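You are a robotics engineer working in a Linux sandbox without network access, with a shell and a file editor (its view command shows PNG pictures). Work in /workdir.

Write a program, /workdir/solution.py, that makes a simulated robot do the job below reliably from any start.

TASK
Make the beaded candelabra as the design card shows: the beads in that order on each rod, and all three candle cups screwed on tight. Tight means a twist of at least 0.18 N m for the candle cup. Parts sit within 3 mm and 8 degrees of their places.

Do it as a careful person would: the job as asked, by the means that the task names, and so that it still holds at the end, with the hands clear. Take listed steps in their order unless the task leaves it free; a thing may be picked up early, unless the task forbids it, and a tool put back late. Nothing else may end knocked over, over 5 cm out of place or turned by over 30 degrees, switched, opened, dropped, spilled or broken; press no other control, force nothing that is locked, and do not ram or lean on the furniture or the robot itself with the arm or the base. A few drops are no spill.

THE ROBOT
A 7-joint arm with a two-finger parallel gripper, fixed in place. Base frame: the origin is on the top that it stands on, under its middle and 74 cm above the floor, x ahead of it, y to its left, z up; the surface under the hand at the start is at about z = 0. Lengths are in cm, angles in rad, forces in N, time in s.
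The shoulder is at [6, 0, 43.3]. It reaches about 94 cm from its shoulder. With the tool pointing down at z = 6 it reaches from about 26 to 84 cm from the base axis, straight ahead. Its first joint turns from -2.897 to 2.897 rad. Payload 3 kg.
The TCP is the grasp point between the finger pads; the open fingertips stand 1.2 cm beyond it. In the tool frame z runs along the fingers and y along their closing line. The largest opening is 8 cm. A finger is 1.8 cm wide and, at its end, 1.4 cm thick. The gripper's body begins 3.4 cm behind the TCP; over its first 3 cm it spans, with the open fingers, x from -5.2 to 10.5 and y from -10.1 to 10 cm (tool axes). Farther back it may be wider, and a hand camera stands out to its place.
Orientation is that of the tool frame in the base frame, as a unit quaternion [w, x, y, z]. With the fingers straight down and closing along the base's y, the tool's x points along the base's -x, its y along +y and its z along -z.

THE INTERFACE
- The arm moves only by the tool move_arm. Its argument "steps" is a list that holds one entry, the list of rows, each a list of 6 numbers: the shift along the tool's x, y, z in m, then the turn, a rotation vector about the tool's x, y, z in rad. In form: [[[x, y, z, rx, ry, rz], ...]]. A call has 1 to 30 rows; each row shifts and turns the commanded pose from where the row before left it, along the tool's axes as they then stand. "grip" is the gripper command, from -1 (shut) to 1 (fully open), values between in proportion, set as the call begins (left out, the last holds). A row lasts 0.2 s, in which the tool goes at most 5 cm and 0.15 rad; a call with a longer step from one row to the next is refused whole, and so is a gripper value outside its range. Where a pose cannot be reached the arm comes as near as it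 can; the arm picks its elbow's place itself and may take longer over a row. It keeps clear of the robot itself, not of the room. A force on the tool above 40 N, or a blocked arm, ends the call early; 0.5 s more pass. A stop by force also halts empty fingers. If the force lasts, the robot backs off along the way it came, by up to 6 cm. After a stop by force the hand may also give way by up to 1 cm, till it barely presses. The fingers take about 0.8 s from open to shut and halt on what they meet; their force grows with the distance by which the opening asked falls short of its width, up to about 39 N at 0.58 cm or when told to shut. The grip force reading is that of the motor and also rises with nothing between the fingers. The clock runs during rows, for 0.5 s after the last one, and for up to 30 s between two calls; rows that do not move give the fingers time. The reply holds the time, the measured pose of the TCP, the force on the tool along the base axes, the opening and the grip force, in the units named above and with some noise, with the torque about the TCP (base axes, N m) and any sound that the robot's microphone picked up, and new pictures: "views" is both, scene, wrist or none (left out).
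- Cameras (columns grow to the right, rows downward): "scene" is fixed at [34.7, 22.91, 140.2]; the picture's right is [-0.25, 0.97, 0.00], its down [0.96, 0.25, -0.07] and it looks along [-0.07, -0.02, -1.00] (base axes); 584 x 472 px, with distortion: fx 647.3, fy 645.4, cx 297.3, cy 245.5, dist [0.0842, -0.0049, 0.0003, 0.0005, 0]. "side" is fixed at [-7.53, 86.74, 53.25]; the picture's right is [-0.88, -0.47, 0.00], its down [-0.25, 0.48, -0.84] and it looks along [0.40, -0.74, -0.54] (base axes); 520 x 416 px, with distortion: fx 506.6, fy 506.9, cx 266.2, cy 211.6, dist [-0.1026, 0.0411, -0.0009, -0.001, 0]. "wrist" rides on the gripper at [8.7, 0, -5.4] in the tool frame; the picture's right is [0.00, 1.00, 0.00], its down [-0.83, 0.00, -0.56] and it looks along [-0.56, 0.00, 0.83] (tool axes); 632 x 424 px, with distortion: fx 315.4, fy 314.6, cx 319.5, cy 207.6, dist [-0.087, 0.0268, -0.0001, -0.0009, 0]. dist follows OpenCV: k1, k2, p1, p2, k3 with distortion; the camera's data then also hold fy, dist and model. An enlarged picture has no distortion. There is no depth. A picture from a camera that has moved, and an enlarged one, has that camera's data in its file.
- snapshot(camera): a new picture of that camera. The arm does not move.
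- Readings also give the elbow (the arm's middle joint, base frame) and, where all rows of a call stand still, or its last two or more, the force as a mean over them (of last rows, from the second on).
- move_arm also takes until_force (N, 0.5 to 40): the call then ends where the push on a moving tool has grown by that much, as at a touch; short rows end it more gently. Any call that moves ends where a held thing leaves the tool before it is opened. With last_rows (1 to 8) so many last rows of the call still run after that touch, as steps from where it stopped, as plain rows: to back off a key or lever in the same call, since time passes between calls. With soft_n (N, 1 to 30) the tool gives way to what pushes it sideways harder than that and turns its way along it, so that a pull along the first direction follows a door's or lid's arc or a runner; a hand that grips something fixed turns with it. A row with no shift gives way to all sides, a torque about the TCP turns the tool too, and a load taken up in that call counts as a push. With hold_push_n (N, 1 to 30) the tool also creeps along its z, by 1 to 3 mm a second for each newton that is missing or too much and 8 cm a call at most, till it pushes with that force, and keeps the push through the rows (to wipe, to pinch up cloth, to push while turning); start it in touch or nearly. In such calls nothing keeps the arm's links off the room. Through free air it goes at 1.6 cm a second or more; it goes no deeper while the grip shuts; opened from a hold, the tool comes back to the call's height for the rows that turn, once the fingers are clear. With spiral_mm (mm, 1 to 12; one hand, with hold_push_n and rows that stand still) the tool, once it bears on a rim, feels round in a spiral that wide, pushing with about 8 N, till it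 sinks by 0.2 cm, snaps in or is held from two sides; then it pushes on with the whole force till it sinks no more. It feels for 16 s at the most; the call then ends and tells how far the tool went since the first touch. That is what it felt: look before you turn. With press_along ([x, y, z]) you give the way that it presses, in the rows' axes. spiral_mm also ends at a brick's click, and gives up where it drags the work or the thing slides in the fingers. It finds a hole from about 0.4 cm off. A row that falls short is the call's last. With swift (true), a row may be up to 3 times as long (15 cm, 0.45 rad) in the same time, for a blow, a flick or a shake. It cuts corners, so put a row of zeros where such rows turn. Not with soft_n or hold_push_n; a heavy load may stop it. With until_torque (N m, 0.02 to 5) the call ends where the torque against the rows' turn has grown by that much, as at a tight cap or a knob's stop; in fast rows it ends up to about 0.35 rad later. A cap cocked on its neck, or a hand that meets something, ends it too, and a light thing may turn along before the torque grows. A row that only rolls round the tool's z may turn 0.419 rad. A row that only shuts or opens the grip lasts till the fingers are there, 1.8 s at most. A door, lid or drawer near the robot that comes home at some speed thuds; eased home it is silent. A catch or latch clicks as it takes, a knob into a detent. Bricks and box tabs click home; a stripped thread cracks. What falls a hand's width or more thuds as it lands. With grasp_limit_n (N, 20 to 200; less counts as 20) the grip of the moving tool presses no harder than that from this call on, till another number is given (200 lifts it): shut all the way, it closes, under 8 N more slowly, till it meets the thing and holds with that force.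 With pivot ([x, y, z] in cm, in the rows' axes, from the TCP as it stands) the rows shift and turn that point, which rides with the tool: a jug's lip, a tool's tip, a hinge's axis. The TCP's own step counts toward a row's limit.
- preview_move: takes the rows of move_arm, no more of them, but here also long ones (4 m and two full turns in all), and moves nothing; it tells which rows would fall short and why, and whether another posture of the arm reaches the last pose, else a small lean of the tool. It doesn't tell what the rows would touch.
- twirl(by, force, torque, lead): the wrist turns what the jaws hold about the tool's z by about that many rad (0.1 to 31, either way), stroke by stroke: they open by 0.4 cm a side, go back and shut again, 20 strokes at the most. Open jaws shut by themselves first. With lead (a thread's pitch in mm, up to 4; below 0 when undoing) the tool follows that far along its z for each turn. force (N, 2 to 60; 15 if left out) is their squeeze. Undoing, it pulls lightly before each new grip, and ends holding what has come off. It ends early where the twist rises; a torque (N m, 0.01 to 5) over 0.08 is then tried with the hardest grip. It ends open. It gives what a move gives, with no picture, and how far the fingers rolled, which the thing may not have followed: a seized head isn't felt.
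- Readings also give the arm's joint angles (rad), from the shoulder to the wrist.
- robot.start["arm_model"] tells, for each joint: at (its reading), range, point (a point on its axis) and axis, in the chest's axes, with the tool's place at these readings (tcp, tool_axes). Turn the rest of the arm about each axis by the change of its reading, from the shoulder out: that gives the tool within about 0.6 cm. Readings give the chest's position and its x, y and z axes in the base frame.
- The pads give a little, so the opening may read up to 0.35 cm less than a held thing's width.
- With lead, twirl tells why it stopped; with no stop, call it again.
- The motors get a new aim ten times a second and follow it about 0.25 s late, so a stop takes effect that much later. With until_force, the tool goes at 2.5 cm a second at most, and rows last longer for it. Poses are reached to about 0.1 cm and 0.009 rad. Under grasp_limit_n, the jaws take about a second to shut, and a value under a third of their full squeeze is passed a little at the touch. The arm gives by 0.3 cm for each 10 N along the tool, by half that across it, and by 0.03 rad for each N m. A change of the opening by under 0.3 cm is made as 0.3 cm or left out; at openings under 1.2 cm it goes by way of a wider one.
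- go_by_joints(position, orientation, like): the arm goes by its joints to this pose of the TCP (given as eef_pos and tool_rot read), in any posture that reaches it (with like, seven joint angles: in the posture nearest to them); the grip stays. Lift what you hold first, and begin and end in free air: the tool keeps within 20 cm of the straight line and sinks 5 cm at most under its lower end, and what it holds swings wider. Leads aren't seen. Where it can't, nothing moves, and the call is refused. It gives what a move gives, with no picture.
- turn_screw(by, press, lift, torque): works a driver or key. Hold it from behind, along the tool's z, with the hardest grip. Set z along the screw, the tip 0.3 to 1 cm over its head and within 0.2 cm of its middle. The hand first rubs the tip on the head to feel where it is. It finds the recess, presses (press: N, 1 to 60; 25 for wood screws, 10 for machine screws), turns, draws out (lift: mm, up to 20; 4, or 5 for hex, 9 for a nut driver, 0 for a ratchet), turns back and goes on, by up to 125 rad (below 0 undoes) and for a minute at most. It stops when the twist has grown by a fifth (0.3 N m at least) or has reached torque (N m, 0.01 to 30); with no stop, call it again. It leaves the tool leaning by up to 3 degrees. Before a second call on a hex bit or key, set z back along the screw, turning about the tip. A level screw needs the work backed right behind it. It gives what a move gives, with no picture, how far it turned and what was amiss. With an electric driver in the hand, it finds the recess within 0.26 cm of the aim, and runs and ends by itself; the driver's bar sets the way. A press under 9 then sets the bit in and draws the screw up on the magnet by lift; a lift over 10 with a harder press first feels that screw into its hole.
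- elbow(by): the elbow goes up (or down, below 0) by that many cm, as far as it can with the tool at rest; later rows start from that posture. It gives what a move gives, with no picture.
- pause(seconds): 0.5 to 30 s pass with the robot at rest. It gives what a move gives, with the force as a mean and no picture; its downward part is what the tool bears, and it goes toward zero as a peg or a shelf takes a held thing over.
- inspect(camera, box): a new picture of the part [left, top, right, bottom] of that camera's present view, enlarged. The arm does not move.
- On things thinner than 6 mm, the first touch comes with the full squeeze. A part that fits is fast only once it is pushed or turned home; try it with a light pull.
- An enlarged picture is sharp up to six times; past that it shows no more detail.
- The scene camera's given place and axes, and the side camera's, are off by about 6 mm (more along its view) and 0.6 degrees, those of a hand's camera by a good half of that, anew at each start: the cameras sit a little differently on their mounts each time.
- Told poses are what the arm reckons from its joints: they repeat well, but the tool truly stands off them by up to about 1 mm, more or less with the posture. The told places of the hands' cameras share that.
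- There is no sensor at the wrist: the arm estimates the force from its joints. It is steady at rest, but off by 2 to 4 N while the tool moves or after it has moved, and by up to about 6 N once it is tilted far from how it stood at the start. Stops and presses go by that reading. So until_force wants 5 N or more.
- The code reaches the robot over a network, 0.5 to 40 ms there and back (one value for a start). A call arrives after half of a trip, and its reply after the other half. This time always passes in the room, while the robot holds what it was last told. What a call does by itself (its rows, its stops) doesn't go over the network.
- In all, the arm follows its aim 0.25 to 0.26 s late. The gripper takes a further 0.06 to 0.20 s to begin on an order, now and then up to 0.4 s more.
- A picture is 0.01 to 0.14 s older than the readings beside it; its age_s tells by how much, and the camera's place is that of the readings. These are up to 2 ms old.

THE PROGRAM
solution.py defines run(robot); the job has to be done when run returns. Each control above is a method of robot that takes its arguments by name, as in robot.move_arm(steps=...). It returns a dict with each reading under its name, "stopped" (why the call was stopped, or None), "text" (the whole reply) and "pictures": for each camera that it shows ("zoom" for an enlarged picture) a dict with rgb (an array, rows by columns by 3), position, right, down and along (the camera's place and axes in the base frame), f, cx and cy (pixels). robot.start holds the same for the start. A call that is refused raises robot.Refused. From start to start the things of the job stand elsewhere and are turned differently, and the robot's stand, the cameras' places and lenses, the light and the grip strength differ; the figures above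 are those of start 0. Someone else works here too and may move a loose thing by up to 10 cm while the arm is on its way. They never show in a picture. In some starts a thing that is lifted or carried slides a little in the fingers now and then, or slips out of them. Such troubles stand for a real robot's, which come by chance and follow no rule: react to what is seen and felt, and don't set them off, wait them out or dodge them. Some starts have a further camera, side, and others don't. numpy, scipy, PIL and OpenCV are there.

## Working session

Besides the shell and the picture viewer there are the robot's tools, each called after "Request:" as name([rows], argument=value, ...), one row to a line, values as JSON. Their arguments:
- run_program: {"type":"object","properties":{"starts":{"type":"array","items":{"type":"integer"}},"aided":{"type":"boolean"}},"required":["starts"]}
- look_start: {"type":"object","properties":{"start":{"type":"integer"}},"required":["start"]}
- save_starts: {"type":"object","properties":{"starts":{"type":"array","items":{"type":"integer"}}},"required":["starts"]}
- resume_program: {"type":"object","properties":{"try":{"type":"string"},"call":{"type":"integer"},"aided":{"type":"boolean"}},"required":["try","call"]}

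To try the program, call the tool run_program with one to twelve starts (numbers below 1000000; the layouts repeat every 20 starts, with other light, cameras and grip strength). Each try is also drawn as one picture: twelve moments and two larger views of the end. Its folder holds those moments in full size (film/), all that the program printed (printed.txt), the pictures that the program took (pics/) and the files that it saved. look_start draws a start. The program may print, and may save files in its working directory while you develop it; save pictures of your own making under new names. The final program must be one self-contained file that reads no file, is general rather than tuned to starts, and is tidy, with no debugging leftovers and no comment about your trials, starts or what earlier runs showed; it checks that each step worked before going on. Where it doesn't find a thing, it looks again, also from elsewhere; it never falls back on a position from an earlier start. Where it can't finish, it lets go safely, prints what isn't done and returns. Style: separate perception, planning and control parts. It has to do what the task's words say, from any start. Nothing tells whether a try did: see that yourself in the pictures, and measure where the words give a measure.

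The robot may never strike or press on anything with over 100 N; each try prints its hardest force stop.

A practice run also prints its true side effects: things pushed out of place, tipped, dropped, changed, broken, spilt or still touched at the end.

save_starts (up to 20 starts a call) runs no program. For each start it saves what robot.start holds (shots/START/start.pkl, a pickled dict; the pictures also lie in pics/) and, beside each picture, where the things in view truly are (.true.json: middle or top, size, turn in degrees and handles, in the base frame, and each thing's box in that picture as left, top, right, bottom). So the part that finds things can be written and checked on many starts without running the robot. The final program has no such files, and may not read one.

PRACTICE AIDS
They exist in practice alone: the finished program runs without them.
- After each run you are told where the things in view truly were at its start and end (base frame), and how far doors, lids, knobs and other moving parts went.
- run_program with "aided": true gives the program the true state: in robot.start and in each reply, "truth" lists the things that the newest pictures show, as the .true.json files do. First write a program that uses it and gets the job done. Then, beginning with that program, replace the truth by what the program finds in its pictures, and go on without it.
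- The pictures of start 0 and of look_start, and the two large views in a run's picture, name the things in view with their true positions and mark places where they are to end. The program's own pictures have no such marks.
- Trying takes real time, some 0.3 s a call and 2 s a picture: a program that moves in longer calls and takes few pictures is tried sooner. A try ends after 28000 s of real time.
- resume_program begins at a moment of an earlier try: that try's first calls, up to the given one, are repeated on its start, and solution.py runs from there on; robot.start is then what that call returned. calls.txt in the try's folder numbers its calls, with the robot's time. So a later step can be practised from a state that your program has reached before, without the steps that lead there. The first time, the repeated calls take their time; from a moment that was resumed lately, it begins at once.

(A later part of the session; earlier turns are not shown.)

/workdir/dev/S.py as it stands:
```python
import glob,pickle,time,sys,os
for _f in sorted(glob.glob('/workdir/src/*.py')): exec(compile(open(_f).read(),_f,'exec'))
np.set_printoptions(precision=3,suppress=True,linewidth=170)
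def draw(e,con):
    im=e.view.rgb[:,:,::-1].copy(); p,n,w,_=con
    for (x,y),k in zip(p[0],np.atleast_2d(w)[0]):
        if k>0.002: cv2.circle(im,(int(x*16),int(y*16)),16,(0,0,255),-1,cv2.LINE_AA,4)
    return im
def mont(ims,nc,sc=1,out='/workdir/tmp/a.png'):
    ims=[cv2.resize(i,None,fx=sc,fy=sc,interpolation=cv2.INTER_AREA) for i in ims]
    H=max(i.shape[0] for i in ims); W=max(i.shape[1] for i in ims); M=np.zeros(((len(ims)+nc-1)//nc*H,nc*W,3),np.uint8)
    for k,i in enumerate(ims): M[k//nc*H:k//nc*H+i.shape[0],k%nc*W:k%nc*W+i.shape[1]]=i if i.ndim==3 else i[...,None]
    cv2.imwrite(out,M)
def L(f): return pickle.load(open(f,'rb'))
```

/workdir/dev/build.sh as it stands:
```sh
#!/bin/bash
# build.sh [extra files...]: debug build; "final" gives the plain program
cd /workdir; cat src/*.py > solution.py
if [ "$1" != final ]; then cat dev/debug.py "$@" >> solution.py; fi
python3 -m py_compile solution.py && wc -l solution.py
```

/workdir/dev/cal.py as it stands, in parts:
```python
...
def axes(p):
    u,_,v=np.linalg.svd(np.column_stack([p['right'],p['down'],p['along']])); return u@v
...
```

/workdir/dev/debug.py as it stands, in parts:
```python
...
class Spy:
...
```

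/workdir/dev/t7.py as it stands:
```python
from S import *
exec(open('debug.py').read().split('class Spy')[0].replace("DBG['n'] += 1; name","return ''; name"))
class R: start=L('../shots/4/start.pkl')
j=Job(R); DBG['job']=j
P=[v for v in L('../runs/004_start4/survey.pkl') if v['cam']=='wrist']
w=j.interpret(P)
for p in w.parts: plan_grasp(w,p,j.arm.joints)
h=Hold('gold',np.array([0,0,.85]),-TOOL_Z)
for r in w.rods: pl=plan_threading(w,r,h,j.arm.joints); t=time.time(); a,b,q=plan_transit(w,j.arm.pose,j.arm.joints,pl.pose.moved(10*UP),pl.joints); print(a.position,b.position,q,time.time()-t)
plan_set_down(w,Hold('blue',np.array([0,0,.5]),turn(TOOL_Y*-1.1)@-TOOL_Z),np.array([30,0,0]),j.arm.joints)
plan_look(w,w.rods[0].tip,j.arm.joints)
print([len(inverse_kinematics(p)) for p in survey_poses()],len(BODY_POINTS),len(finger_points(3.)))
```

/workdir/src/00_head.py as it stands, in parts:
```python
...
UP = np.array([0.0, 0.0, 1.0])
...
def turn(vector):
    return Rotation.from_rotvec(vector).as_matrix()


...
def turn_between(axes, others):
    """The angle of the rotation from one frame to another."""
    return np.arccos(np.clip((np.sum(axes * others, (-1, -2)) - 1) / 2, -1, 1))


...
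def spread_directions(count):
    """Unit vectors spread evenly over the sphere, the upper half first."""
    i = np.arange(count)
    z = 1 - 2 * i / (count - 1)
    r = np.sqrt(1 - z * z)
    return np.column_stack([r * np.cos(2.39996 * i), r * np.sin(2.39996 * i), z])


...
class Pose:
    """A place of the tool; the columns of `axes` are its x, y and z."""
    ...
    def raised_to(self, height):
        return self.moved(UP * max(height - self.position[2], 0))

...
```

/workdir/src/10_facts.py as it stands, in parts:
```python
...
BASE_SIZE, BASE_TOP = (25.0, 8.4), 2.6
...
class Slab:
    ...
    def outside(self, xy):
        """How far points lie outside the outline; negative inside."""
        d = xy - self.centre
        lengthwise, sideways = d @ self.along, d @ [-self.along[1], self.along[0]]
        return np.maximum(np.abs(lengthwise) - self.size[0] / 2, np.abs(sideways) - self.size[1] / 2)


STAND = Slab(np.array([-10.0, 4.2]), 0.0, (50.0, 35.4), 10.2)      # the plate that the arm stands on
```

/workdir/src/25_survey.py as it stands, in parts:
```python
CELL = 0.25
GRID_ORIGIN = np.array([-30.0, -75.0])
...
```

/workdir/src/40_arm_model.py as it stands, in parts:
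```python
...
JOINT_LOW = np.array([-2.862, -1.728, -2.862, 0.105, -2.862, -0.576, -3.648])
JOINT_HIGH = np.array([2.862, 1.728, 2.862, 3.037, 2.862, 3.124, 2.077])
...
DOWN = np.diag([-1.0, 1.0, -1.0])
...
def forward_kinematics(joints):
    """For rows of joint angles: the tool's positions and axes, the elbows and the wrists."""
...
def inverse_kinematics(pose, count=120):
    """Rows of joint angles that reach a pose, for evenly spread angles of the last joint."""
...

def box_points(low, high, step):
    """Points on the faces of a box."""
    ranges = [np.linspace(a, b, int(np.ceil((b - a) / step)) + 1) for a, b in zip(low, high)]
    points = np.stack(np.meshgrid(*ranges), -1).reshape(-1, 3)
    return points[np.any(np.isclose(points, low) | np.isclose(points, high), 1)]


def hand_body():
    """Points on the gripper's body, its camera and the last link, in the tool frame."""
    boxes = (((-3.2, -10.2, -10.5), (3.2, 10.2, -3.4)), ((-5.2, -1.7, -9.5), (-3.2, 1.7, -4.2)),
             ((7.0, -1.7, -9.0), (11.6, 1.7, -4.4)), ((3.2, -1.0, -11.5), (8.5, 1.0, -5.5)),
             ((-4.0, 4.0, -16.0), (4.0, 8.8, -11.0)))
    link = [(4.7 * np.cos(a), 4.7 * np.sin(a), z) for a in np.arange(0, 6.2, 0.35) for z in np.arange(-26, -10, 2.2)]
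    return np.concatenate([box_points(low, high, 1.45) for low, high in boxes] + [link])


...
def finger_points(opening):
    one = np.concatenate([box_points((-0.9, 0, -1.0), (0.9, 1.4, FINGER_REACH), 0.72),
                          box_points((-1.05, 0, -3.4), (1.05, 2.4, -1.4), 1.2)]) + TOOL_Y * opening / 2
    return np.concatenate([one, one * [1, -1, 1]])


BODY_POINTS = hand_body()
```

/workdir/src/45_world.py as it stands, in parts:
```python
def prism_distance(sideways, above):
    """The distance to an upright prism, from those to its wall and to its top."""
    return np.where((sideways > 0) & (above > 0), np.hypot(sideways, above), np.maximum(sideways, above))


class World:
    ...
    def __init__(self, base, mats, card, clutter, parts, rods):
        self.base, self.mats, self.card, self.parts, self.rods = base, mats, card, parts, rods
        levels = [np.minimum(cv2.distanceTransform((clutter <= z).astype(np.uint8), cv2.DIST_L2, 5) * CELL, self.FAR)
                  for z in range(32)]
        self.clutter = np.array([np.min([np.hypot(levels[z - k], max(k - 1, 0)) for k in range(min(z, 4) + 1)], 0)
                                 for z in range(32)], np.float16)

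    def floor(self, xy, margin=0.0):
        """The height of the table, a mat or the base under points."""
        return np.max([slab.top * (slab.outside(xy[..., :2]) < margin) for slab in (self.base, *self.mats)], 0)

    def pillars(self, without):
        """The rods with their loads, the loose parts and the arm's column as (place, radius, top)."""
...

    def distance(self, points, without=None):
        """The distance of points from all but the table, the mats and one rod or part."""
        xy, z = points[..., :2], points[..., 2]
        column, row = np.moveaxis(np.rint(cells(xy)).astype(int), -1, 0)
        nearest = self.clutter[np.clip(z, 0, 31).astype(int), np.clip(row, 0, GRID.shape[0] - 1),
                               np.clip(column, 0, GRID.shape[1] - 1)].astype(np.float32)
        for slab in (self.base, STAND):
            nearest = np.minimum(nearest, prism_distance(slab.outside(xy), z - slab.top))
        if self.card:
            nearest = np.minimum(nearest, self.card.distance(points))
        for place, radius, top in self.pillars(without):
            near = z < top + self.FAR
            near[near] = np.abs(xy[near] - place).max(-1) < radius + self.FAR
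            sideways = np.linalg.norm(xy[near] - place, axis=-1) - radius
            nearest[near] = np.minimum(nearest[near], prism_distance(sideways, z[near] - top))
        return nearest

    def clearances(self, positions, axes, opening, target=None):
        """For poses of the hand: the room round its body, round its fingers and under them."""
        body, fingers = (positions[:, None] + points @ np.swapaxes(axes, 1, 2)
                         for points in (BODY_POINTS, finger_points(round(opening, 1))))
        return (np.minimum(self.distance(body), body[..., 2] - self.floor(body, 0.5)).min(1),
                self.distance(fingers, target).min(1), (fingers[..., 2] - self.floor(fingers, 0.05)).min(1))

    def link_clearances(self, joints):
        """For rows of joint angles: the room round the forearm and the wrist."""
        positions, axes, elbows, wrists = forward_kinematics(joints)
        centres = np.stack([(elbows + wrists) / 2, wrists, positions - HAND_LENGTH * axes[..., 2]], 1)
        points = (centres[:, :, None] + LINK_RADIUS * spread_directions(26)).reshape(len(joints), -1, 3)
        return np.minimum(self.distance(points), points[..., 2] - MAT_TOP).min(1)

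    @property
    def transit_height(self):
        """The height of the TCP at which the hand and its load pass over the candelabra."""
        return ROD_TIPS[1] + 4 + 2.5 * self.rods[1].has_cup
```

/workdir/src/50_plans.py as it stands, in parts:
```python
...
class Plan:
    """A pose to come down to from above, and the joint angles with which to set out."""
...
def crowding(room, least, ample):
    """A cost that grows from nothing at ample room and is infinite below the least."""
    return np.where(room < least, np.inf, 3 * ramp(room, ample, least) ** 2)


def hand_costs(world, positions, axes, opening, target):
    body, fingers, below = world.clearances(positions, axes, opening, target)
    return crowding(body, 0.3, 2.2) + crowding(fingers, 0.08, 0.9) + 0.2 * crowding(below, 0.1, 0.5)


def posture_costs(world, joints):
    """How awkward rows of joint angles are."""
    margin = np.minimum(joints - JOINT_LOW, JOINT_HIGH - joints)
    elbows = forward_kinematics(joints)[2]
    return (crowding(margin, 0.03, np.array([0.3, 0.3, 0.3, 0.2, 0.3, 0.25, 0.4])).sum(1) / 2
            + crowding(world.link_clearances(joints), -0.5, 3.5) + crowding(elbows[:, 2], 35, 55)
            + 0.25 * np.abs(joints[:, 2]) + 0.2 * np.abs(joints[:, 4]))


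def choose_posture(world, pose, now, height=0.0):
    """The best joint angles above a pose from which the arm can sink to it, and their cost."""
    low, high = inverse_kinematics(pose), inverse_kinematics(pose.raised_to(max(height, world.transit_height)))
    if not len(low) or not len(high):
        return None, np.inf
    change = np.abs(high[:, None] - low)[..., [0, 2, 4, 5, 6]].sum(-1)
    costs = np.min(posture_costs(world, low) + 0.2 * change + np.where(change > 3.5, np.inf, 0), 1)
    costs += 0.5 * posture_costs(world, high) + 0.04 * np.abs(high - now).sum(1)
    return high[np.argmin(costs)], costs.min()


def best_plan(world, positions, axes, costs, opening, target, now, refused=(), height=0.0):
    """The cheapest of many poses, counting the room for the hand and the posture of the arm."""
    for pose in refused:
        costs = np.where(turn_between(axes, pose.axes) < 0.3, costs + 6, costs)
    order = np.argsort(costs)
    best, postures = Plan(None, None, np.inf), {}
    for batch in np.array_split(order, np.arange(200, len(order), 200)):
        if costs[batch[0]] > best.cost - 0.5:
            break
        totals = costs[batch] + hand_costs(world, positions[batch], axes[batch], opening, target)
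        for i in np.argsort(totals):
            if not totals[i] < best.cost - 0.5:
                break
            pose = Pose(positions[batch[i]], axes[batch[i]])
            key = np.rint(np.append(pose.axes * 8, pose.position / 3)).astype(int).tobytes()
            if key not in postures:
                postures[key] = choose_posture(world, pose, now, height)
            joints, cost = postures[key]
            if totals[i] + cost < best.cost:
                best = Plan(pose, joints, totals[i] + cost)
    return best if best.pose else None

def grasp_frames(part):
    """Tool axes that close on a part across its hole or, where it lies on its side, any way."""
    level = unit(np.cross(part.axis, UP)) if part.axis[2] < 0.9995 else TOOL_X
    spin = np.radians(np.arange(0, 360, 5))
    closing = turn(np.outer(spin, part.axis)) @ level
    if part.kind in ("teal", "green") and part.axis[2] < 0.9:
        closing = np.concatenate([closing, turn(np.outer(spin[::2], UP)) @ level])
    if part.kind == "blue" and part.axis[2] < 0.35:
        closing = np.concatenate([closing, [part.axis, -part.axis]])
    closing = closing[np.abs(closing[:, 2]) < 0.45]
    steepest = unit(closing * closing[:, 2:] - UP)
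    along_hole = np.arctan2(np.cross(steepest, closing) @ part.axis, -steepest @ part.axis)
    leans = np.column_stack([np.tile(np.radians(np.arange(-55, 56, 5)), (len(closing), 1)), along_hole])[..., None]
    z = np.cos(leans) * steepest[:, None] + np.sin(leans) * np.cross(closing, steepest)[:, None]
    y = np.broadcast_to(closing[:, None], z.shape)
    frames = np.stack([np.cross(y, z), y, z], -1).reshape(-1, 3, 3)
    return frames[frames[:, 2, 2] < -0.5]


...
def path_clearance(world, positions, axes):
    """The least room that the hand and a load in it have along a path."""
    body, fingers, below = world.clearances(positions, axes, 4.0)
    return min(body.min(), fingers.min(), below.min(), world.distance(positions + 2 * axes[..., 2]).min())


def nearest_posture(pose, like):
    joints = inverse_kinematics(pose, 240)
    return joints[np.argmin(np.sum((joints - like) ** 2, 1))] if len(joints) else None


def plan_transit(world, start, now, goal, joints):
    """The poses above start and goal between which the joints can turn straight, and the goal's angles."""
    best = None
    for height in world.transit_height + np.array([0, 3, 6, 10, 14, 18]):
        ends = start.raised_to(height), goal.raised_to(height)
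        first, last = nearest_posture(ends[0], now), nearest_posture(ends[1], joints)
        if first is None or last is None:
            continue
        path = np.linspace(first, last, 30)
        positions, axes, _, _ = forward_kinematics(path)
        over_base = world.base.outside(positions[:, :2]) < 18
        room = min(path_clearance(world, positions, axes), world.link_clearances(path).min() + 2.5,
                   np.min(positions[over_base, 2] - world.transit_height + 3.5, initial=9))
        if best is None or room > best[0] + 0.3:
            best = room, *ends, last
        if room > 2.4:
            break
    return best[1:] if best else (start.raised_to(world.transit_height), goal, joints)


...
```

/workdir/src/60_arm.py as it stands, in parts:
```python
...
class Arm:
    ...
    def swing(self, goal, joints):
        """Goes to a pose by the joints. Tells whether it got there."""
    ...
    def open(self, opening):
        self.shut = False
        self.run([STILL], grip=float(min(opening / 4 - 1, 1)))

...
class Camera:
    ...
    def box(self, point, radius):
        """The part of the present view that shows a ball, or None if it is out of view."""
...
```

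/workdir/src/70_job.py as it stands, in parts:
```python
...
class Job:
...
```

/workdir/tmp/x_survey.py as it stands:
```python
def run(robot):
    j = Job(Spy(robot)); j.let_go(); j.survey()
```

```bash
cd /workdir; python3 - <<'E'
s=open('src/45_world.py').read()
a=s.index('    def distance'); b=s.index('    def link_clearances')
s=s[:a]+'''    def distance(self, points, without=None):
        """The distance of points from all but the table, the mats and one rod or part."""
        flat = points.reshape(-1, 3)
        x, y, z = np.array(flat.T, np.float32, order="C")
        index = (z, (x - GRID_ORIGIN[0]) / CELL + 0.5, (y - GRID_ORIGIN[1]) / CELL + 0.5)
        nearest = self.clutter.ravel()[np.ravel_multi_index([i.astype(int) for i in index], self.clutter.shape, "clip")]
        for slab in (self.base, STAND):
            near = np.flatnonzero(z < slab.top + self.FAR)
            nearest[near] = np.minimum(nearest[near], prism_distance(slab.outside(flat[near, :2]), z[near] - slab.top))
        if self.card:
            nearest = np.minimum(nearest, self.card.distance(flat))
        low, high = (np.array([extreme(x), extreme(y), extreme(z)]) for extreme in (np.min, np.max))
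        for place, radius, top in self.pillars(without):
            reach = radius + self.FAR
            if low[2] < top + self.FAR and np.all((place > low[:2] - reach) & (place < high[:2] + reach)):
                square = (x - float(place[0])) ** 2 + (y - float(place[1])) ** 2
                near = np.flatnonzero((square < reach ** 2) & (z < top + self.FAR))
                nearest[near] = np.minimum(nearest[near], prism_distance(np.sqrt(square[near]) - radius, z[near] - top))
        return nearest.reshape(points.shape[:-1])

    def above_floor(self, points, margin):
        """The height of points over what lies under them, as far as it is small."""
        heights = points[..., 2].copy()
        low = heights < BASE_TOP + 2.5
        heights[low] -= self.floor(points[low], margin)
        return heights

    def body_room(self, positions, axes):
        """For poses of the hand: the room round its body."""
        points = positions[:, None] + BODY_POINTS @ np.swapaxes(axes, 1, 2)
        return np.minimum(self.distance(points), self.above_floor(points, 0.5)).min(1)

    def finger_room(self, positions, axes, opening, target=None):
        """For poses of the hand: the room round its fingers and under them."""
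        points = positions[:, None] + finger_points(round(opening, 1)) @ np.swapaxes(axes, 1, 2)
        return self.distance(points, target).min(1), self.above_floor(points, 0.05).min(1)

'''+s[b:]
s=s.replace("for z in range(32)], np.float16)","for z in range(32)], np.float32)").replace("def link_clearances","def link_room")
s=s.replace("LINK_RADIUS * spread_directions(26))","LINK_RADIUS * spread_directions(30)[8:])")
open('src/45_world.py','w').write(s)

s=open('src/40_arm_model.py').read()
s=s.replace('''def box_points(low, high, step):
    """Points on the faces of a box."""
    ranges = [np.linspace(a, b, int(np.ceil((b - a) / step)) + 1) for a, b in zip(low, high)]
    points = np.stack(np.meshgrid(*ranges), -1).reshape(-1, 3)
    return points[np.any(np.isclose(points, low) | np.isclose(points, high), 1)]
''','''def box_points(low, high, step):
    """Points on the faces of a box in the tool frame, but for the face toward the wrist."""
    ranges = [np.linspace(a, b, int(np.ceil((b - a) / s)) + 1) for a, b, s in zip(low, high, (step, step, 1.5 * step))]
    points = np.stack(np.meshgrid(*ranges), -1).reshape(-1, 3)
    return points[np.any(np.isclose(points, low)[:, :2], 1) | np.any(np.isclose(points, high), 1)]
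''').replace("for a in np.arange(0, 6.2, 0.35) for z in np.arange(-26, -10, 2.2)]","for a in np.arange(0, 6.2, 0.4) for z in np.arange(-25.5, -10, 3)]").replace("box_points(low, high, 1.45)","box_points(low, high, 1.61)")
open('src/40_arm_model.py','w').write(s)

s=open('src/50_plans.py').read()
a=s.index('def hand_costs'); b=s.index('def grasp_frames')
s=s[:a]+'''def posture_costs(world, joints):
    """How awkward rows of joint angles are."""
    margin = np.minimum(joints - JOINT_LOW, JOINT_HIGH - joints)
    return (crowding(margin, 0.02, np.array([0.3, 0.3, 0.3, 0.1, 0.3, 0.2, 0.4])).sum(1) / 2
            + crowding(world.link_room(joints), -1.0, 2.5) + crowding(forward_kinematics(joints)[2][:, 2], 35, 60)
            + 0.35 * np.abs(joints[:, 2]) + 0.2 * np.abs(joints[:, 4]))


def choose_posture(world, pose, now, height=0.0):
    """The best joint angles above a pose from which the arm can sink to it, and their cost."""
    low, high = inverse_kinematics(pose), inverse_kinematics(pose.raised_to(max(height, world.transit_height)))
    if not len(low) or not len(high):
        return None, np.inf
    change = np.abs(high[:, None] - low)[..., [0, 2, 4, 5, 6]].sum(-1)
    costs = np.min(posture_costs(world, low) + 0.2 * change + np.where(change > 3.5, np.inf, 0), 1)
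    costs += 0.5 * posture_costs(world, high) + 0.04 * np.abs(high - now).sum(1)
    return high[np.argmin(costs)], costs.min()


def best_plan(world, positions, axes, costs, opening, target, now, refused=(), height=0.0):
    """The cheapest of many poses, counting the room for the hand and the posture of the arm."""
    for pose in refused:
        costs = np.where(turn_between(axes, pose.axes) < 0.3, costs + 6, costs)
    order = np.argsort(costs)
    best, postures, bound = Plan(None, None, np.inf), {}, np.inf
    for batch in np.array_split(order, np.arange(300, len(order), 300)):
        if not costs[batch[0]] < bound:
            break
        beside, below = world.finger_room(positions[batch], axes[batch], opening, target)
        totals = costs[batch] + crowding(beside, 0.08, 0.9) + 0.15 * crowding(below, 0.1, 0.5)
        batch, totals = batch[totals < bound], totals[totals < bound]
        if len(batch):
            totals += crowding(world.body_room(positions[batch], axes[batch]), 0.3, 2.2)
        for i in np.argsort(totals):
            if not totals[i] < bound:
                break
            pose = Pose(positions[batch[i]], axes[batch[i]])
            key = np.rint(np.append(pose.axes * 6, pose.position / 4)).astype(int).tobytes()
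            if key not in postures:
                postures[key] = choose_posture(world, pose, now, height)
            joints, cost = postures[key]
            if totals[i] + cost < best.cost:
                best = Plan(pose, joints, totals[i] + cost)
            bound = best.cost - 0.3 - 0.7 * min(min(c for _, c in postures.values()), 3)
    return best if best.pose else None


'''+s[b:]
s=s.replace('''    body, fingers, below = world.clearances(positions, axes, 4.0)
    return min(body.min(), fingers.min(), below.min(), world.distance(positions + 2 * axes[..., 2]).min())
''','''    return np.min([world.body_room(positions, axes), *world.finger_room(positions, axes, 4.0),
                   world.distance(positions + 2 * axes[..., 2])])
''').replace("world.link_clearances(path)","world.link_room(path)")
open('src/50_plans.py','w').write(s)
E
cd dev; python3 t7.py | cut -c1-150; cd ..; dev/build.sh tmp/x_survey.py
```

```text
[0 0s] base [35.55 13.02] 87.2 sc 0.92 mount [ 0.19  0.12  0.12 -0.   -0.   -0.  ] purple(34,-3)0.98 gold(28,-21)0.97 gold(42,-5)0.97 gold(37,-11)0.97
[0 0s] plan_grasp [34.25 -2.78  1.44] yaw 90 pitch -5 roll 0 cost 3.9 q [ 0.2  0.3 -0.6  2.6 -2.6 -0.4  0.8] 0.2s
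[0 0s] plan_grasp [ 28.   -20.75   2.1 ] yaw -80 pitch 0 roll 0 cost 1.7 q [ 0.3 -0.2 -1.3  3.  -0.8  0.3  1.2] 0.0s
[0 0s] plan_grasp [42.5  -4.75  2.1 ] yaw 10 pitch 0 roll 0 cost 1.7 q [ 0.1  0.  -0.2  2.8  0.   0.3 -0.3] 0.1s
[0 0s] plan_grasp [ 37.25 -11.     2.1 ] yaw 150 pitch 0 roll 0 cost 0.8 q [-0.5 -0.   0.2  2.9  0.   0.2 -3. ] 0.0s
[0 0s] plan_grasp [ 42.75 -17.     3.7 ] yaw -80 pitch 0 roll 0 cost 0.2 q [-0.5  0.1  0.   2.7 -0.   0.3  1. ] 0.0s
[0 0s] plan_grasp [32.5  43.75  2.4 ] yaw -145 pitch 0 roll 0 cost 0.3 q [ 1.   0.3 -0.   2.4  0.   0.5 -2.7] 0.0s
[0 0s] plan_grasp [41.  33.5  2.4] yaw -25 pitch 0 roll 0 cost 0.1 q [ 0.7  0.3  0.   2.4 -0.   0.4  1.2] 0.0s
[0 0s] plan_grasp [ 27.2  -13.79   2.44] yaw 40 pitch -10 roll 0 cost 1.7 q [-0.9  0.2  0.   2.7 -2.6 -0.3  1. ] 0.7s
[0 0s] plan_grasp [26.  28.5  2.9] yaw 170 pitch 0 roll 0 cost 0.5 q [ 1.4  0.  -0.5  2.9  0.   0.3 -2. ] 0.0s
[0 0s] plan_grasp [21.22 55.27  2.02] yaw 40 pitch -25 roll 0 cost 4.0 q [ 2.   0.5 -0.6  2.3 -0.1  0.   0.8] 1.0s
[0 0s] plan_grasp [ 22.25 -12.     1.3 ] yaw 180 pitch 0 roll 0 cost 3.0 q [ 1.2 -0.3 -1.5  2.9  2.2 -0.4  0.6] 0.1s
[0 0s] plan_grasp [31.   33.75  2.45] yaw -20 pitch 0 roll 0 cost 0.2 q [ 0.8  0.1  0.1  2.7 -0.   0.3  1.3] 0.0s
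[0 0s] plan_grasp [ 22.32 -24.73   1.77] yaw -95 pitch -20 roll 0 cost 7.2 q [ 0.5  0.3 -1.   2.8  2.2 -0.1 -1. ] 0.8s
[0 0s] plan_grasp [39.   46.25  3.7 ] yaw 160 pitch 0 roll 0 cost 0.2 q [ 0.9  0.4  0.   2.2 -0.   0.5 -1.8] 0.0s
[0 0s] plan_grasp [ 33.   -16.75   2.2 ] yaw 40 pitch 0 roll 0 cost 0.8 q [-0.5 -0.1 -0.1  3.  -0.   0.2 -1.2] 0.0s
[0 0s] plan_grasp [32.98 49.02  2.45] yaw 130 pitch 5 roll 0 cost 0.6 q [ 1.1  0.4 -0.1  2.2 -0.1  0.6 -1.1] 0.0s
[0 0s] plan_grasp [27.25 46.25  2.1 ] yaw 130 pitch 0 roll 0 cost 0.6 q [ 1.2  0.3 -0.   2.4  0.   0.5 -1.1] 0.0s
[0 0s] plan_grasp [35.75 29.25  1.3 ] yaw -85 pitch 0 roll 0 cost 2.5 q [ 2.   0.3 -1.1  2.6  0.7  0.4  1.7] 0.1s
[0 0s] plan_threading [35.13  4.53  9.1 ] yaw 45 pitch 0 roll 0 cost 1.5 q [ 1.3 -0.4 -1.5  3.  -1.1  0.5  0.1] 0.1s
[42.19 27.94 26.69] [35.13  4.53 19.1 ] [ 1.33 -0.42 -1.5   2.95 -1.11  0.47  0.11] 0.004797697067260742
[0 0s] plan_threading [35.55 13.02 13.8 ] yaw 105 pitch 0 roll 0 cost 0.4 q [ 0.4 -0.3  0.   3.   0.   0.4 -1.4] 0.0s
[42.19 27.94 26.69] [35.55 13.02 23.8 ] [ 0.36 -0.26  0.06  2.97  0.04  0.43 -1.44] 0.004152059555053711
[0 0s] plan_threading [35.96 21.51  9.1 ] yaw 45 pitch 0 roll 0 cost 0.3 q [ 0.9  0.  -0.2  2.8  0.   0.3 -0.2] 0.0s
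[42.19 27.94 26.69] [35.96 21.51 19.1 ] [ 0.93  0.05 -0.3   2.82  0.05  0.28 -0.2 ] 0.0036163330078125
[0 0s] plan_set_down [27.63 39.1   2.57] yaw 165 pitch 50 roll 0 cost 4.3 q [ 1.2  0.3  0.1  2.5 -1.3  1.  -0.5] 0.1s
[0 0s] plan_look [35.13  4.53 20.1 ] yaw 20 pitch 0 roll 0 cost 1.3 q [ 1.3 -0.6 -1.5  2.9 -1.2  0.6  0.6] 0.1s
[74, 69, 72, 74, 77, 80, 79, 75, 73, 71, 71, 76, 74, 64, 65, 68, 68, 64, 68, 63, 61, 62, 64] 473 114
1642 solution.py
```

```bash
cd /workdir; dev/build.sh
```

```text
1640 solution.py
```

Request:
run_program(starts=[5])

```text
start 5: the program ran to its end; ended at 970 s after 1012 calls; force stops 0; side effects: none; picture: runs/009_start5/film.png
truly, at the start (base frame, cm): candelabra base middle [34.5, 14.1, 7.5], turned -114.0 degrees; spacer bead middle [31.5, 42.0, 1.3], turned -84.0 degrees; round bead middle [26.5, 43.6, 2.1], turned 130.0 degrees; barrel bead middle [35.0, 48.0, 2.1], turned -137.0 degrees; spacer bead middle [32.1, 34.3, 1.3], turned 76.0 degrees; spacer bead middle [26.7, -16.9, 1.3], turned 94.0 degrees; round bead middle [29.8, -22.2, 2.1], turned -118.0 degrees; barrel bead middle [25.9, -6.6, 2.1], turned 174.0 degrees; spacer bead middle [41.6, -9.3, 1.3], turned 169.0 degrees; spacer bead middle [41.3, -21.6, 1.3], turned 119.0 degrees; round bead middle [18.0, 50.3, 1.3], turned -139.0 degrees; disc bead middle [25.8, -11.5, 1.4], turned 22.0 degrees; barrel bead middle [39.5, 33.2, 2.1], turned -121.0 degrees; disc bead middle [33.8, -11.9, 1.4], turned -29.0 degrees; round bead middle [27.7, 35.5, 2.1], turned -79.0 degrees; spacer bead middle [33.4, -2.1, 0.5], turned 63.0 degrees
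truly, at the end (base frame, cm): candelabra base middle [34.5, 14.1, 7.5], turned -114.0 degrees; spacer bead middle [31.5, 42.0, 1.3], turned -84.0 degrees; round bead middle [26.5, 43.6, 2.1], turned 130.0 degrees; barrel bead middle [35.0, 48.0, 2.1], turned -137.0 degrees; spacer bead middle [33.9, 35.0, 1.3], turned 88.0 degrees; spacer bead middle [26.7, -16.9, 1.3], turned 94.0 degrees; round bead middle [29.8, -22.2, 2.1], turned -118.0 degrees; barrel bead middle [25.9, -6.6, 2.1], turned 174.0 degrees; spacer bead middle [41.6, -9.3, 1.3], turned 169.0 degrees; spacer bead middle [41.3, -21.6, 1.3], turned 119.0 degrees; round bead middle [18.0, 50.3, 1.3], turned -139.0 degrees; disc bead middle [25.8, -11.5, 1.4], turned 22.0 degrees; barrel bead middle [39.5, 33.2, 2.1], turned -121.0 degrees; disc bead middle [33.8, -11.9, 1.4], turned -29.0 degrees; round bead middle [27.7, 35.5, 2.1], turned -79.0 degrees; spacer bead middle [33.4, -2.1, 0.5], turned 63.0 degrees
40,40)0.91 green(18,50)0.91 blue(35,48)0.91 gold(33,-2)0.91 blue(26,-6)0.91 cup(40,48)0.87 gold(34,35)0.82 10.3s
[844 796s] ==== fetch gold
[845 806s] plan_grasp [33.75 35.    2.1 ] yaw 5 pitch 0 roll 0 cost 0.7 q [ 0.9  0.2  0.   2.6 -0.   0.4  0.8] 0.0s
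[851 815s] d026 fit gold n1 c [34.03 34.95  0.98] d [ 0.28 -0.05 -0.27] ax [ 0.03 -0.06  1.  ] sc 2.22/0.00 0.5s
[851 815s] plan_grasp NONE 0.2s
Setback: there is no way to grip the gold part
[922 869s] base [34.46 14.04] 65.8 sc 0.93 mount [-0.02 -0.35  0.43 -0.    0.    0.  ] purple(26,-12)0.98 gold(42,-9)0.98 gold(41,-22)0.97 gold(27,-17)0.97 green(28,36)0.96 teal(30,-22)0.96 teal(26,44)0.95 gold(32,42)0.95 cup(42,-15)0.95 purple(34,-12)0.95 blue(40,33)0.92 cup(40,40)0.91 blue(26,-6)0.91 gold(33,-2)0.91 blue(35,48)0.91 green(18,50)0.91 cup(40,48)0.87 gold(34,35)0.82 11.4s
[922 869s] ==== fetch gold
[923 881s] plan_grasp [41.5  -9.25  2.1 ] yaw -35 pitch 0 roll 0 cost 2.5 q [-0.2  0.  -0.1  2.8  0.   0.3  0.3] 0.1s
[929 889s] d028 fit gold n1 c [41.69 -9.38  0.85] d [ 0.19 -0.13 -0.4 ] ax [0.02 0.05 1.  ] sc 2.03/0.00 0.5s
[929 889s] plan_grasp NONE 0.2s
Setback: there is no way to grip the gold part
[1000 942s] base [34.45 14.03] 65.9 sc 0.92 mount [-0.02 -0.38  0.46 -0.    0.    0.  ] purple(26,-12)0.98 gold(42,-9)0.98 gold(41,-22)0.97 gold(27,-17)0.96 green(28,36)0.96 teal(30,-22)0.96 teal(26,44)0.96 gold(32,42)0.95 cup(42,-15)0.95 purple(34,-12)0.95 blue(40,33)0.92 gold(33,-2)0.92 blue(26,-6)0.92 blue(35,48)0.91 cup(40,40)0.91 green(18,50)0.91 cup(40,48)0.87 gold(34,35)0.82 10.6s
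[1000 942s] ==== fetch gold
[1001 953s] plan_grasp [31.5 42.   2.1] yaw -165 pitch 0 roll 0 cost 0.7 q [ 1.1  0.3 -0.   2.4  0.   0.4 -2.4] 0.0s
[1007 960s] d030 fit gold n1 c [31.37 41.86  0.96] d [-0.13 -0.14 -0.29] ax [ 0.02 -0.04  1.  ] sc 2.37/0.00 0.5s
[1007 960s] plan_grasp [31.47 41.89  2.09] yaw -165 pitch 0 roll 0 cost 0.5 q [ 1.1  0.3 -0.   2.4  0.   0.4 -2.4] 0.0s
[1011 966s] d031 fit gold n2 c [31.39 41.86  0.98] d [-0.08 -0.02 -0.26] ax [ 0.03 -0.01  1.  ] sc 2.30/0.00 0.6s
[1011 966s] plan_grasp NONE 0.2s
[1011 966s] plan_grasp NONE 0.2s
Setback: there is no way to grip the gold part
Not done: the first outer rod lacks the beads gold, teal, blue, gold; the cup of the first outer rod is not on; the middle rod lacks the beads gold, green, purple, blue, purple, green, gold; the cup of the middle rod is not on; the second outer rod lacks the beads gold, teal, blue, gold; the cup of the second outer rod is not on
```

```bash
cd /workdir; head -48 runs/009_start5/printed.txt | cut -c1-210; grep -h "base \[" runs/009_start5/printed.txt | cut -c1-90
```

```text
[71 54s] base [34.45 14.03] 65.9 sc 0.93 mount [-0.05 -0.4   0.43 -0.    0.    0.  ] purple(26,-12)0.98 gold(42,-9)0.98 gold(41,-22)0.97 gold(27,-17)0.97 green(28,36)0.96 teal(30,-22)0.96 teal(26,44)0.96 gold(3
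[71 54s] ==== fetch gold
[72 65s] plan_grasp [33.25 -2.25  1.3 ] yaw 100 pitch 0 roll 0 cost 3.2 q [ 0.6  0.3 -0.9  2.6 -2.6 -0.4  0.7] 0.1s
[78 73s] d002 fit gold n1 c [33.46 -2.06  0.28] d [ 0.21  0.19 -0.17] ax [-0.07 -0.    1.  ] sc 2.42/0.00 0.6s
[78 73s] plan_grasp NONE 0.2s
Setback: there is no way to grip the gold part
[79 73s] !! move_arm [33.15, -2.25, 25.88] [0.8, -0.4, 2.0] 3.23 ['out of reach, approached as far as the arm can: row 3 (row 3: joint 5, 6 at its end (1 is at the shoulder); short by 1.0 cm and 0.0 rad)']
[149 128s] base [34.46 14.03] 65.8 sc 0.93 mount [-0.03 -0.32  0.41 -0.    0.    0.  ] purple(26,-12)0.98 gold(42,-9)0.98 gold(41,-22)0.97 gold(27,-17)0.97 green(28,36)0.96 teal(30,-22)0.96 teal(26,44)0.96 gold
[149 128s] ==== fetch gold
[150 138s] plan_grasp [32.   34.25  2.1 ] yaw 10 pitch 0 roll 0 cost 0.8 q [ 1.   0.2 -0.   2.6  0.   0.3  0.7] 0.0s
[156 146s] d004 fit gold n1 c [32.28 34.27  0.99] d [ 0.28  0.02 -0.26] ax [ 0.02 -0.05  1.  ] sc 2.24/0.00 0.6s
[156 146s] plan_grasp [32.19 34.26  2.09] yaw 10 pitch 0 roll 0 cost 0.5 q [ 1.   0.2 -0.   2.6  0.   0.3  0.7] 0.0s
[160 153s] d005 fit gold n2 c [32.23 34.26  1.09] d [ 0.04  0.01 -0.15] ax [-0.   -0.03  1.  ] sc 2.24/0.00 0.6s
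[160 153s] plan_grasp [32.15 34.25  2.06] yaw 10 pitch 0 roll 0 cost 0.6 q [ 1.   0.2 -0.   2.6  0.   0.3  0.7] 0.0s
[163 158s] creep True left [-0.03 -0.07 -0.05] of 0.00 F [-0.5, 0.2, 2.5] tilt 0.004
[168 164s] d006 fit gold n1 c [32.18 34.22 18.24] d [ 0.03  0.01 -0.05] ax [-0.01 -0.    1.  ] sc 2.03/1.22 0.4s
[168 164s] hold [-0.04  0.01  0.87] [ 0.01 -0.   -1.  ] was [-0.04  0.    0.8 ] [-0. -0. -1.] gap 2.18
[168 164s] plan_threading [30.99  6.25  9.12] yaw 105 pitch 0 roll -0 cost 1.6 q [ 1.1  0.3 -1.   2.7 -2.6 -0.4  0.9] 0.1s
[170 165s] REFUSED go_by_joints it found no way there; nothing moved
[170 165s] plan_threading [30.98  6.24  9.12] yaw 83 pitch 0 roll -0 cost 1.7 q [ 1.1  0.3 -1.   2.7 -2.6 -0.4  1.3] 0.0s
[172 166s] REFUSED go_by_joints it found no way there; nothing moved
[172 166s] plan_threading [31.01  6.3   9.12] yaw -157 pitch 0 roll -0 cost 1.7 q [ 1.1  0.2 -1.   2.7 -2.6 -0.4 -0.8] 0.0s
[174 166s] REFUSED go_by_joints it found no way there; nothing moved
[174 166s] plan_threading [30.96  6.25  9.12] yaw 60 pitch 0 roll -0 cost 1.7 q [ 1.1  0.3 -1.   2.7 -2.6 -0.4  1.7] 0.0s
[176 167s] REFUSED go_by_joints it found no way there; nothing moved
[176 167s] plan_threading [30.96  6.31  9.12] yaw -75 pitch 0 roll -0 cost 1.7 q [ 1.   0.2 -1.   2.7 -2.6 -0.4 -2.3] 0.0s
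[178 168s] REFUSED go_by_joints it found no way there; nothing moved
[178 168s] plan_threading [30.95  6.26  9.12] yaw 30 pitch 0 roll -0 cost 1.8 q [-0.6  0.3  1.   2.7  2.6 -0.4 -2.7] 0.0s
[180 169s] REFUSED go_by_joints it found no way there; nothing moved
Setback: there is no way to reach the first outer rod
[180 169s] plan_set_down [33.96 34.98  2.13] yaw 15 pitch 0 roll 0 cost 0.9 q [ 0.9  0.2 -0.   2.6  0.   0.4  0.6] 0.1s
[184 178s] creep True left [-0.03  0.06  0.08] of 0.00 F [0.1, 1.8, 1.8] tilt 0.006
[258 236s] base [34.46 14.04] 65.8 sc 0.93 mount [-0.02 -0.35  0.43 -0.    0.    0.  ] purple(26,-12)0.98 gold(42,-9)0.98 gold(41,-22)0.97 gold(27,-17)0.97 green(28,36)0.96 teal(30,-22)0.96 teal(26,44)0.96 gold
[258 236s] ==== fetch gold
[259 248s] plan_grasp [34.  35.   2.1] yaw 10 pitch 0 roll 0 cost 0.7 q [ 0.9  0.2  0.   2.6 -0.   0.4  0.7] 0.0s
[265 256s] d008 fit gold n1 c [34.04 35.03  0.97] d [ 0.04  0.03 -0.28] ax [0.02 0.06 1.  ] sc 2.23/0.00 0.5s
[265 256s] plan_grasp NONE 0.2s
Setback: there is no way to grip the gold part
[336 310s] base [34.46 14.03] 65.8 sc 0.93 mount [-0.03 -0.33  0.45 -0.    0.    0.  ] purple(26,-12)0.98 gold(42,-9)0.98 gold(41,-22)0.97 gold(27,-17)0.97 green(28,36)0.96 teal(30,-22)0.96 teal(26,44)0.96 gold
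[336 310s] ==== fetch gold
[337 323s] plan_grasp [41.5  -9.25  2.1 ] yaw -35 pitch 0 roll 0 cost 2.7 q [-0.2  0.  -0.1  2.8  0.   0.3  0.3] 0.1s
[343 330s] d010 fit gold n1 c [41.69 -9.38  0.83] d [ 0.19 -0.13 -0.42] ax [-0.    0.04  1.  ] sc 2.06/0.00 0.5s
[343 330s] plan_grasp NONE 0.2s
Setback: there is no way to grip the gold part
[414 383s] base [34.46 14.04] 65.8 sc 0.93 mount [-0.03 -0.35  0.43 -0.    0.    0.  ] purple(26,-12)0.98 gold(42,-9)0.98 gold(41,-22)0.97 gold(27,-17)0.96 green(28,36)0.96 teal(30,-22)0.96 teal(26,44)0.96 gold
[414 383s] ==== fetch gold
[415 391s] plan_grasp [31.5 42.   2.1] yaw -165 pitch 0 roll 0 cost 0.7 q [ 1.1  0.3 -0.   2.4  0.   0.4 -2.4] 0.0s
[421 398s] d012 fit gold n1 c [31.34 41.86  0.96] d [-0.16 -0.14 -0.29] ax [ 0.02 -0.04  1.  ] sc 2.40/0.00 0.5s
[71 54s] base [34.45 14.03] 65.9 sc 0.93 mount [-0.05 -0.4   0.43 -0.    0.    0.  ] purpl
[149 128s] base [34.46 14.03] 65.8 sc 0.93 mount [-0.03 -0.32  0.41 -0.    0.    0.  ] pur
[258 236s] base [34.46 14.04] 65.8 sc 0.93 mount [-0.02 -0.35  0.43 -0.    0.    0.  ] pur
[336 310s] base [34.46 14.03] 65.8 sc 0.93 mount [-0.03 -0.33  0.45 -0.    0.    0.  ] pur
[414 383s] base [34.46 14.04] 65.8 sc 0.93 mount [-0.03 -0.35  0.43 -0.    0.    0.  ] pur
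[496 461s] base [34.45 14.04] 65.8 sc 0.92 mount [-0.02 -0.39  0.44 -0.    0.    0.  ] pur
[578 539s] base [34.46 14.03] 65.9 sc 0.92 mount [-0.02 -0.34  0.44 -0.    0.    0.  ] pur
[656 612s] base [34.45 14.04] 65.9 sc 0.92 mount [-0.06 -0.37  0.43 -0.    0.    0.  ] pur
[734 686s] base [34.45 14.03] 65.8 sc 0.92 mount [-0.03 -0.36  0.43 -0.    0.    0.  ] pur
[844 796s] base [34.44 14.03] 65.8 sc 0.92 mount [-0.02 -0.35  0.44 -0.    0.    0.  ] pur
[922 869s] base [34.46 14.04] 65.8 sc 0.93 mount [-0.02 -0.35  0.43 -0.    0.    0.  ] pur
[1000 942s] base [34.45 14.03] 65.9 sc 0.92 mount [-0.02 -0.38  0.46 -0.    0.    0.  ] pu
```

```bash
cd /workdir/dev; cat > t8.py <<'E'
from S import *
def P(p,yaw): return Pose(np.array(p,float),turn(UP*np.radians(yaw))@DOWN)
for z in (19.1,25,33):
  a=nearest_posture(P([32.2,34.2,z],10),np.array([1,-.1,0,2.6,0,.6,.7])); b=nearest_posture(P([31,6.25,z],105),np.array([1.1,.3,-1,2.7,-2.6,-.4,.9]))
  print(a,b); p,R,E,W=forward_kinematics(np.linspace(a,b,7)); print(np.c_[p,R[:,2,2],W].round(1))
Q=inverse_kinematics(P([31,6.25,19.1],105),200); Q=Q[np.abs(Q[:,2])<1.8]; print(Q[np.argsort(Q[:,6])][::2].round(2))
E
python3 t8.py
```

```text
[ 0.939  0.168 -0.02   2.625  0.01   0.348  0.736] [ 1.057  0.256 -0.977  2.666 -2.557 -0.39   0.855]
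[[32.2 34.2 19.1 -1.  26.8 27.3 39.8]
 [37.1 32.  19.4 -1.  30.2 23.9 39.3]
 [39.6 29.6 19.6 -1.  33.1 20.1 38.9]
 [39.8 26.2 19.3 -0.9 35.5 15.9 38.8]
 [38.1 21.4 18.7 -1.  37.3 11.5 38.9]
 [35.  14.7 18.4 -1.  38.4  7.  39.2]
 [31.   6.3 19.1 -1.  38.9  2.4 39.8]]
[ 0.224 -0.008  0.695  2.628  0.01   0.519  0.736] [ 1.762  0.267 -1.682  2.657 -2.638 -0.574  0.951]
[[32.2 34.2 25.  -1.  26.8 27.3 45.7]
 [37.9 32.6 24.8 -1.  30.4 24.  44.1]
 [40.6 30.8 23.9 -0.9 33.3 20.3 42.4]
 [40.6 27.9 22.7 -0.9 35.7 16.2 41.3]
 [38.3 23.  21.8 -0.9 37.6 11.8 41.3]
 [34.8 15.6 22.2 -1.  38.8  7.4 42.8]
 [31.   6.3 25.  -1.  39.2  3.2 45.7]]
[ 0.996 -0.198 -0.08   2.581 -0.023  0.758  0.76 ] [ 0.997 -1.185 -0.893  3.012 -0.857  1.268 -0.941]
[[32.2 34.2 33.  -1.  27.  27.1 53.7]
 [34.6 27.7 35.7 -1.  28.4 21.4 56.4]
 [35.6 21.4 37.3 -1.  28.9 15.6 58. ]
 [35.5 15.7 37.6 -1.  28.7 10.2 58.3]
 [34.5 11.1 36.8 -1.  28.   5.5 57.5]
 [32.9  7.9 35.1 -1.  26.8  1.8 55.9]
 [31.   6.2 33.  -1.  25.5 -0.6 53.7]]
[[-0.84  0.41  1.32  2.74  2.18 -0.49 -3.62]
 [-0.87  0.44  1.35  2.75  2.13 -0.51 -3.56]
 [ 2.26 -0.46 -1.77  2.76  2.1  -0.53 -3.53]
 [-0.9   0.48  1.38  2.76  2.07 -0.55 -3.5 ]
 [ 2.23 -0.51 -1.74  2.77  2.04 -0.56 -3.48]
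 [-0.75 -1.47  1.71  3.03  1.7   1.46 -2.47]
 [ 2.39  1.47 -1.43  3.03  1.7   1.46 -2.47]
 [ 2.36  0.67 -1.65  3.03  1.36  0.68 -2.44]
 [-0.78 -0.67  1.49  3.03  1.36  0.68 -2.44]
 [-1.95  1.71  1.36  3.04 -1.8   1.69 -0.74]
 [-1.88  0.64  1.66  3.04 -1.35  0.66 -0.74]
 [ 1.23 -1.53 -1.73  3.03 -1.72  1.51 -0.71]
 [-1.86  0.77  1.61  3.03 -1.42  0.78 -0.71]
 [ 1.4   0.51 -1.4   2.77 -2.03 -0.57  0.29]
 [ 1.39  0.49 -1.39  2.76 -2.06 -0.55  0.32]
 [-1.77 -0.47  1.77  2.76 -2.09 -0.53  0.35]
 [ 1.36  0.45 -1.36  2.75 -2.12 -0.52  0.38]
 [ 1.35  0.43 -1.34  2.75 -2.15 -0.5   0.41]
 [ 1.32  0.39 -1.3   2.73 -2.21 -0.48  0.47]
 [ 1.29  0.37 -1.26  2.72 -2.26 -0.46  0.52]
 [ 1.25  0.34 -1.22  2.71 -2.31 -0.44  0.58]
 [ 1.22  0.32 -1.18  2.7  -2.37 -0.43  0.64]
 [ 1.18  0.3  -1.13  2.69 -2.42 -0.42  0.7 ]
 [ 1.14  0.28 -1.08  2.68 -2.47 -0.4   0.75]
 [ 1.09  0.27 -1.02  2.67 -2.52 -0.4   0.81]
 [ 1.05  0.25 -0.96  2.66 -2.57 -0.39  0.87]
 [ 1.    0.24 -0.9   2.66 -2.62 -0.38  0.93]
 [ 0.94  0.23 -0.84  2.65 -2.67 -0.38  0.98]
 [ 0.89  0.22 -0.77  2.64 -2.72 -0.37  1.04]
 [ 0.83  0.21 -0.69  2.64 -2.76 -0.37  1.1 ]
 [ 0.76  0.2  -0.62  2.63 -2.81 -0.36  1.16]
 [ 0.7   0.19 -0.53  2.63 -2.86 -0.36  1.21]
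 [-0.25  0.2   0.59  2.63  2.83 -0.36  1.93]
 [-0.32  0.21  0.67  2.64  2.78 -0.37  1.99]
 [-0.38  0.21  0.74  2.64  2.73 -0.37  2.05]]
```

```bash
cd /workdir; sed -n '165,172p' runs/009_start5/calls.txt; cat > tmp/x.py <<'E'
def run(robot):
    j = Job(Spy(robot)); arm = j.arm; arm.shut = True
    def P(p,yaw): return Pose(np.array(p,float),turn(UP*np.radians(yaw))@DOWN)
    def fkp(q): p,R,_,_=forward_kinematics(q[None]); return Pose(p[0],R[0])
    home=arm.pose; q0=arm.joints; print(home.position,q0)
    def t(tag,g,q,back=True):
        c=arm.reading['clock']; ok=arm.swing(g,q); print(tag,ok,g.position,q,'->',arm.joints,'%.1fs'%(arm.reading['clock']-c))
        if ok and back:
            c=arm.reading['clock']; print('  back',arm.swing(home,q0),'%.1fs'%(arm.reading['clock']-c))
        return ok
    like=np.array([1.1,.3,-1,2.7,-2.6,-.4,.9])
    for p in ([31,6.25,19.1],[31,6.25,21.4],[33.9,7,21.4],[33.9,7,19.1],[33.25,-2.25,19.1]):
        g=P(p,105); t('direct',g,nearest_posture(g,like))
    g=P([31,6.25,21.4],105); q1=nearest_posture(g,like); qs=arm.joints
    for s in (.25,.5,.75,1): q=qs+s*(q1-qs); t('hop%.2f'%s,fkp(q),q,False)
    print(arm.robot.go_by_joints(position=[31,6.25,21.4],orientation=np.roll(Rotation.from_matrix(g.axes).as_quat(),1).tolist())['joint angles'])
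E
dev/build.sh tmp/x.py
```

```text
165 160.7 s move_arm
166 162.8 s move_arm
167 163.5 s move_arm
168 163.5 s inspect
169 164.8 s move_arm
170 165.6 s move_arm
171 166.3 s move_arm
172 167.1 s move_arm
1656 solution.py
```

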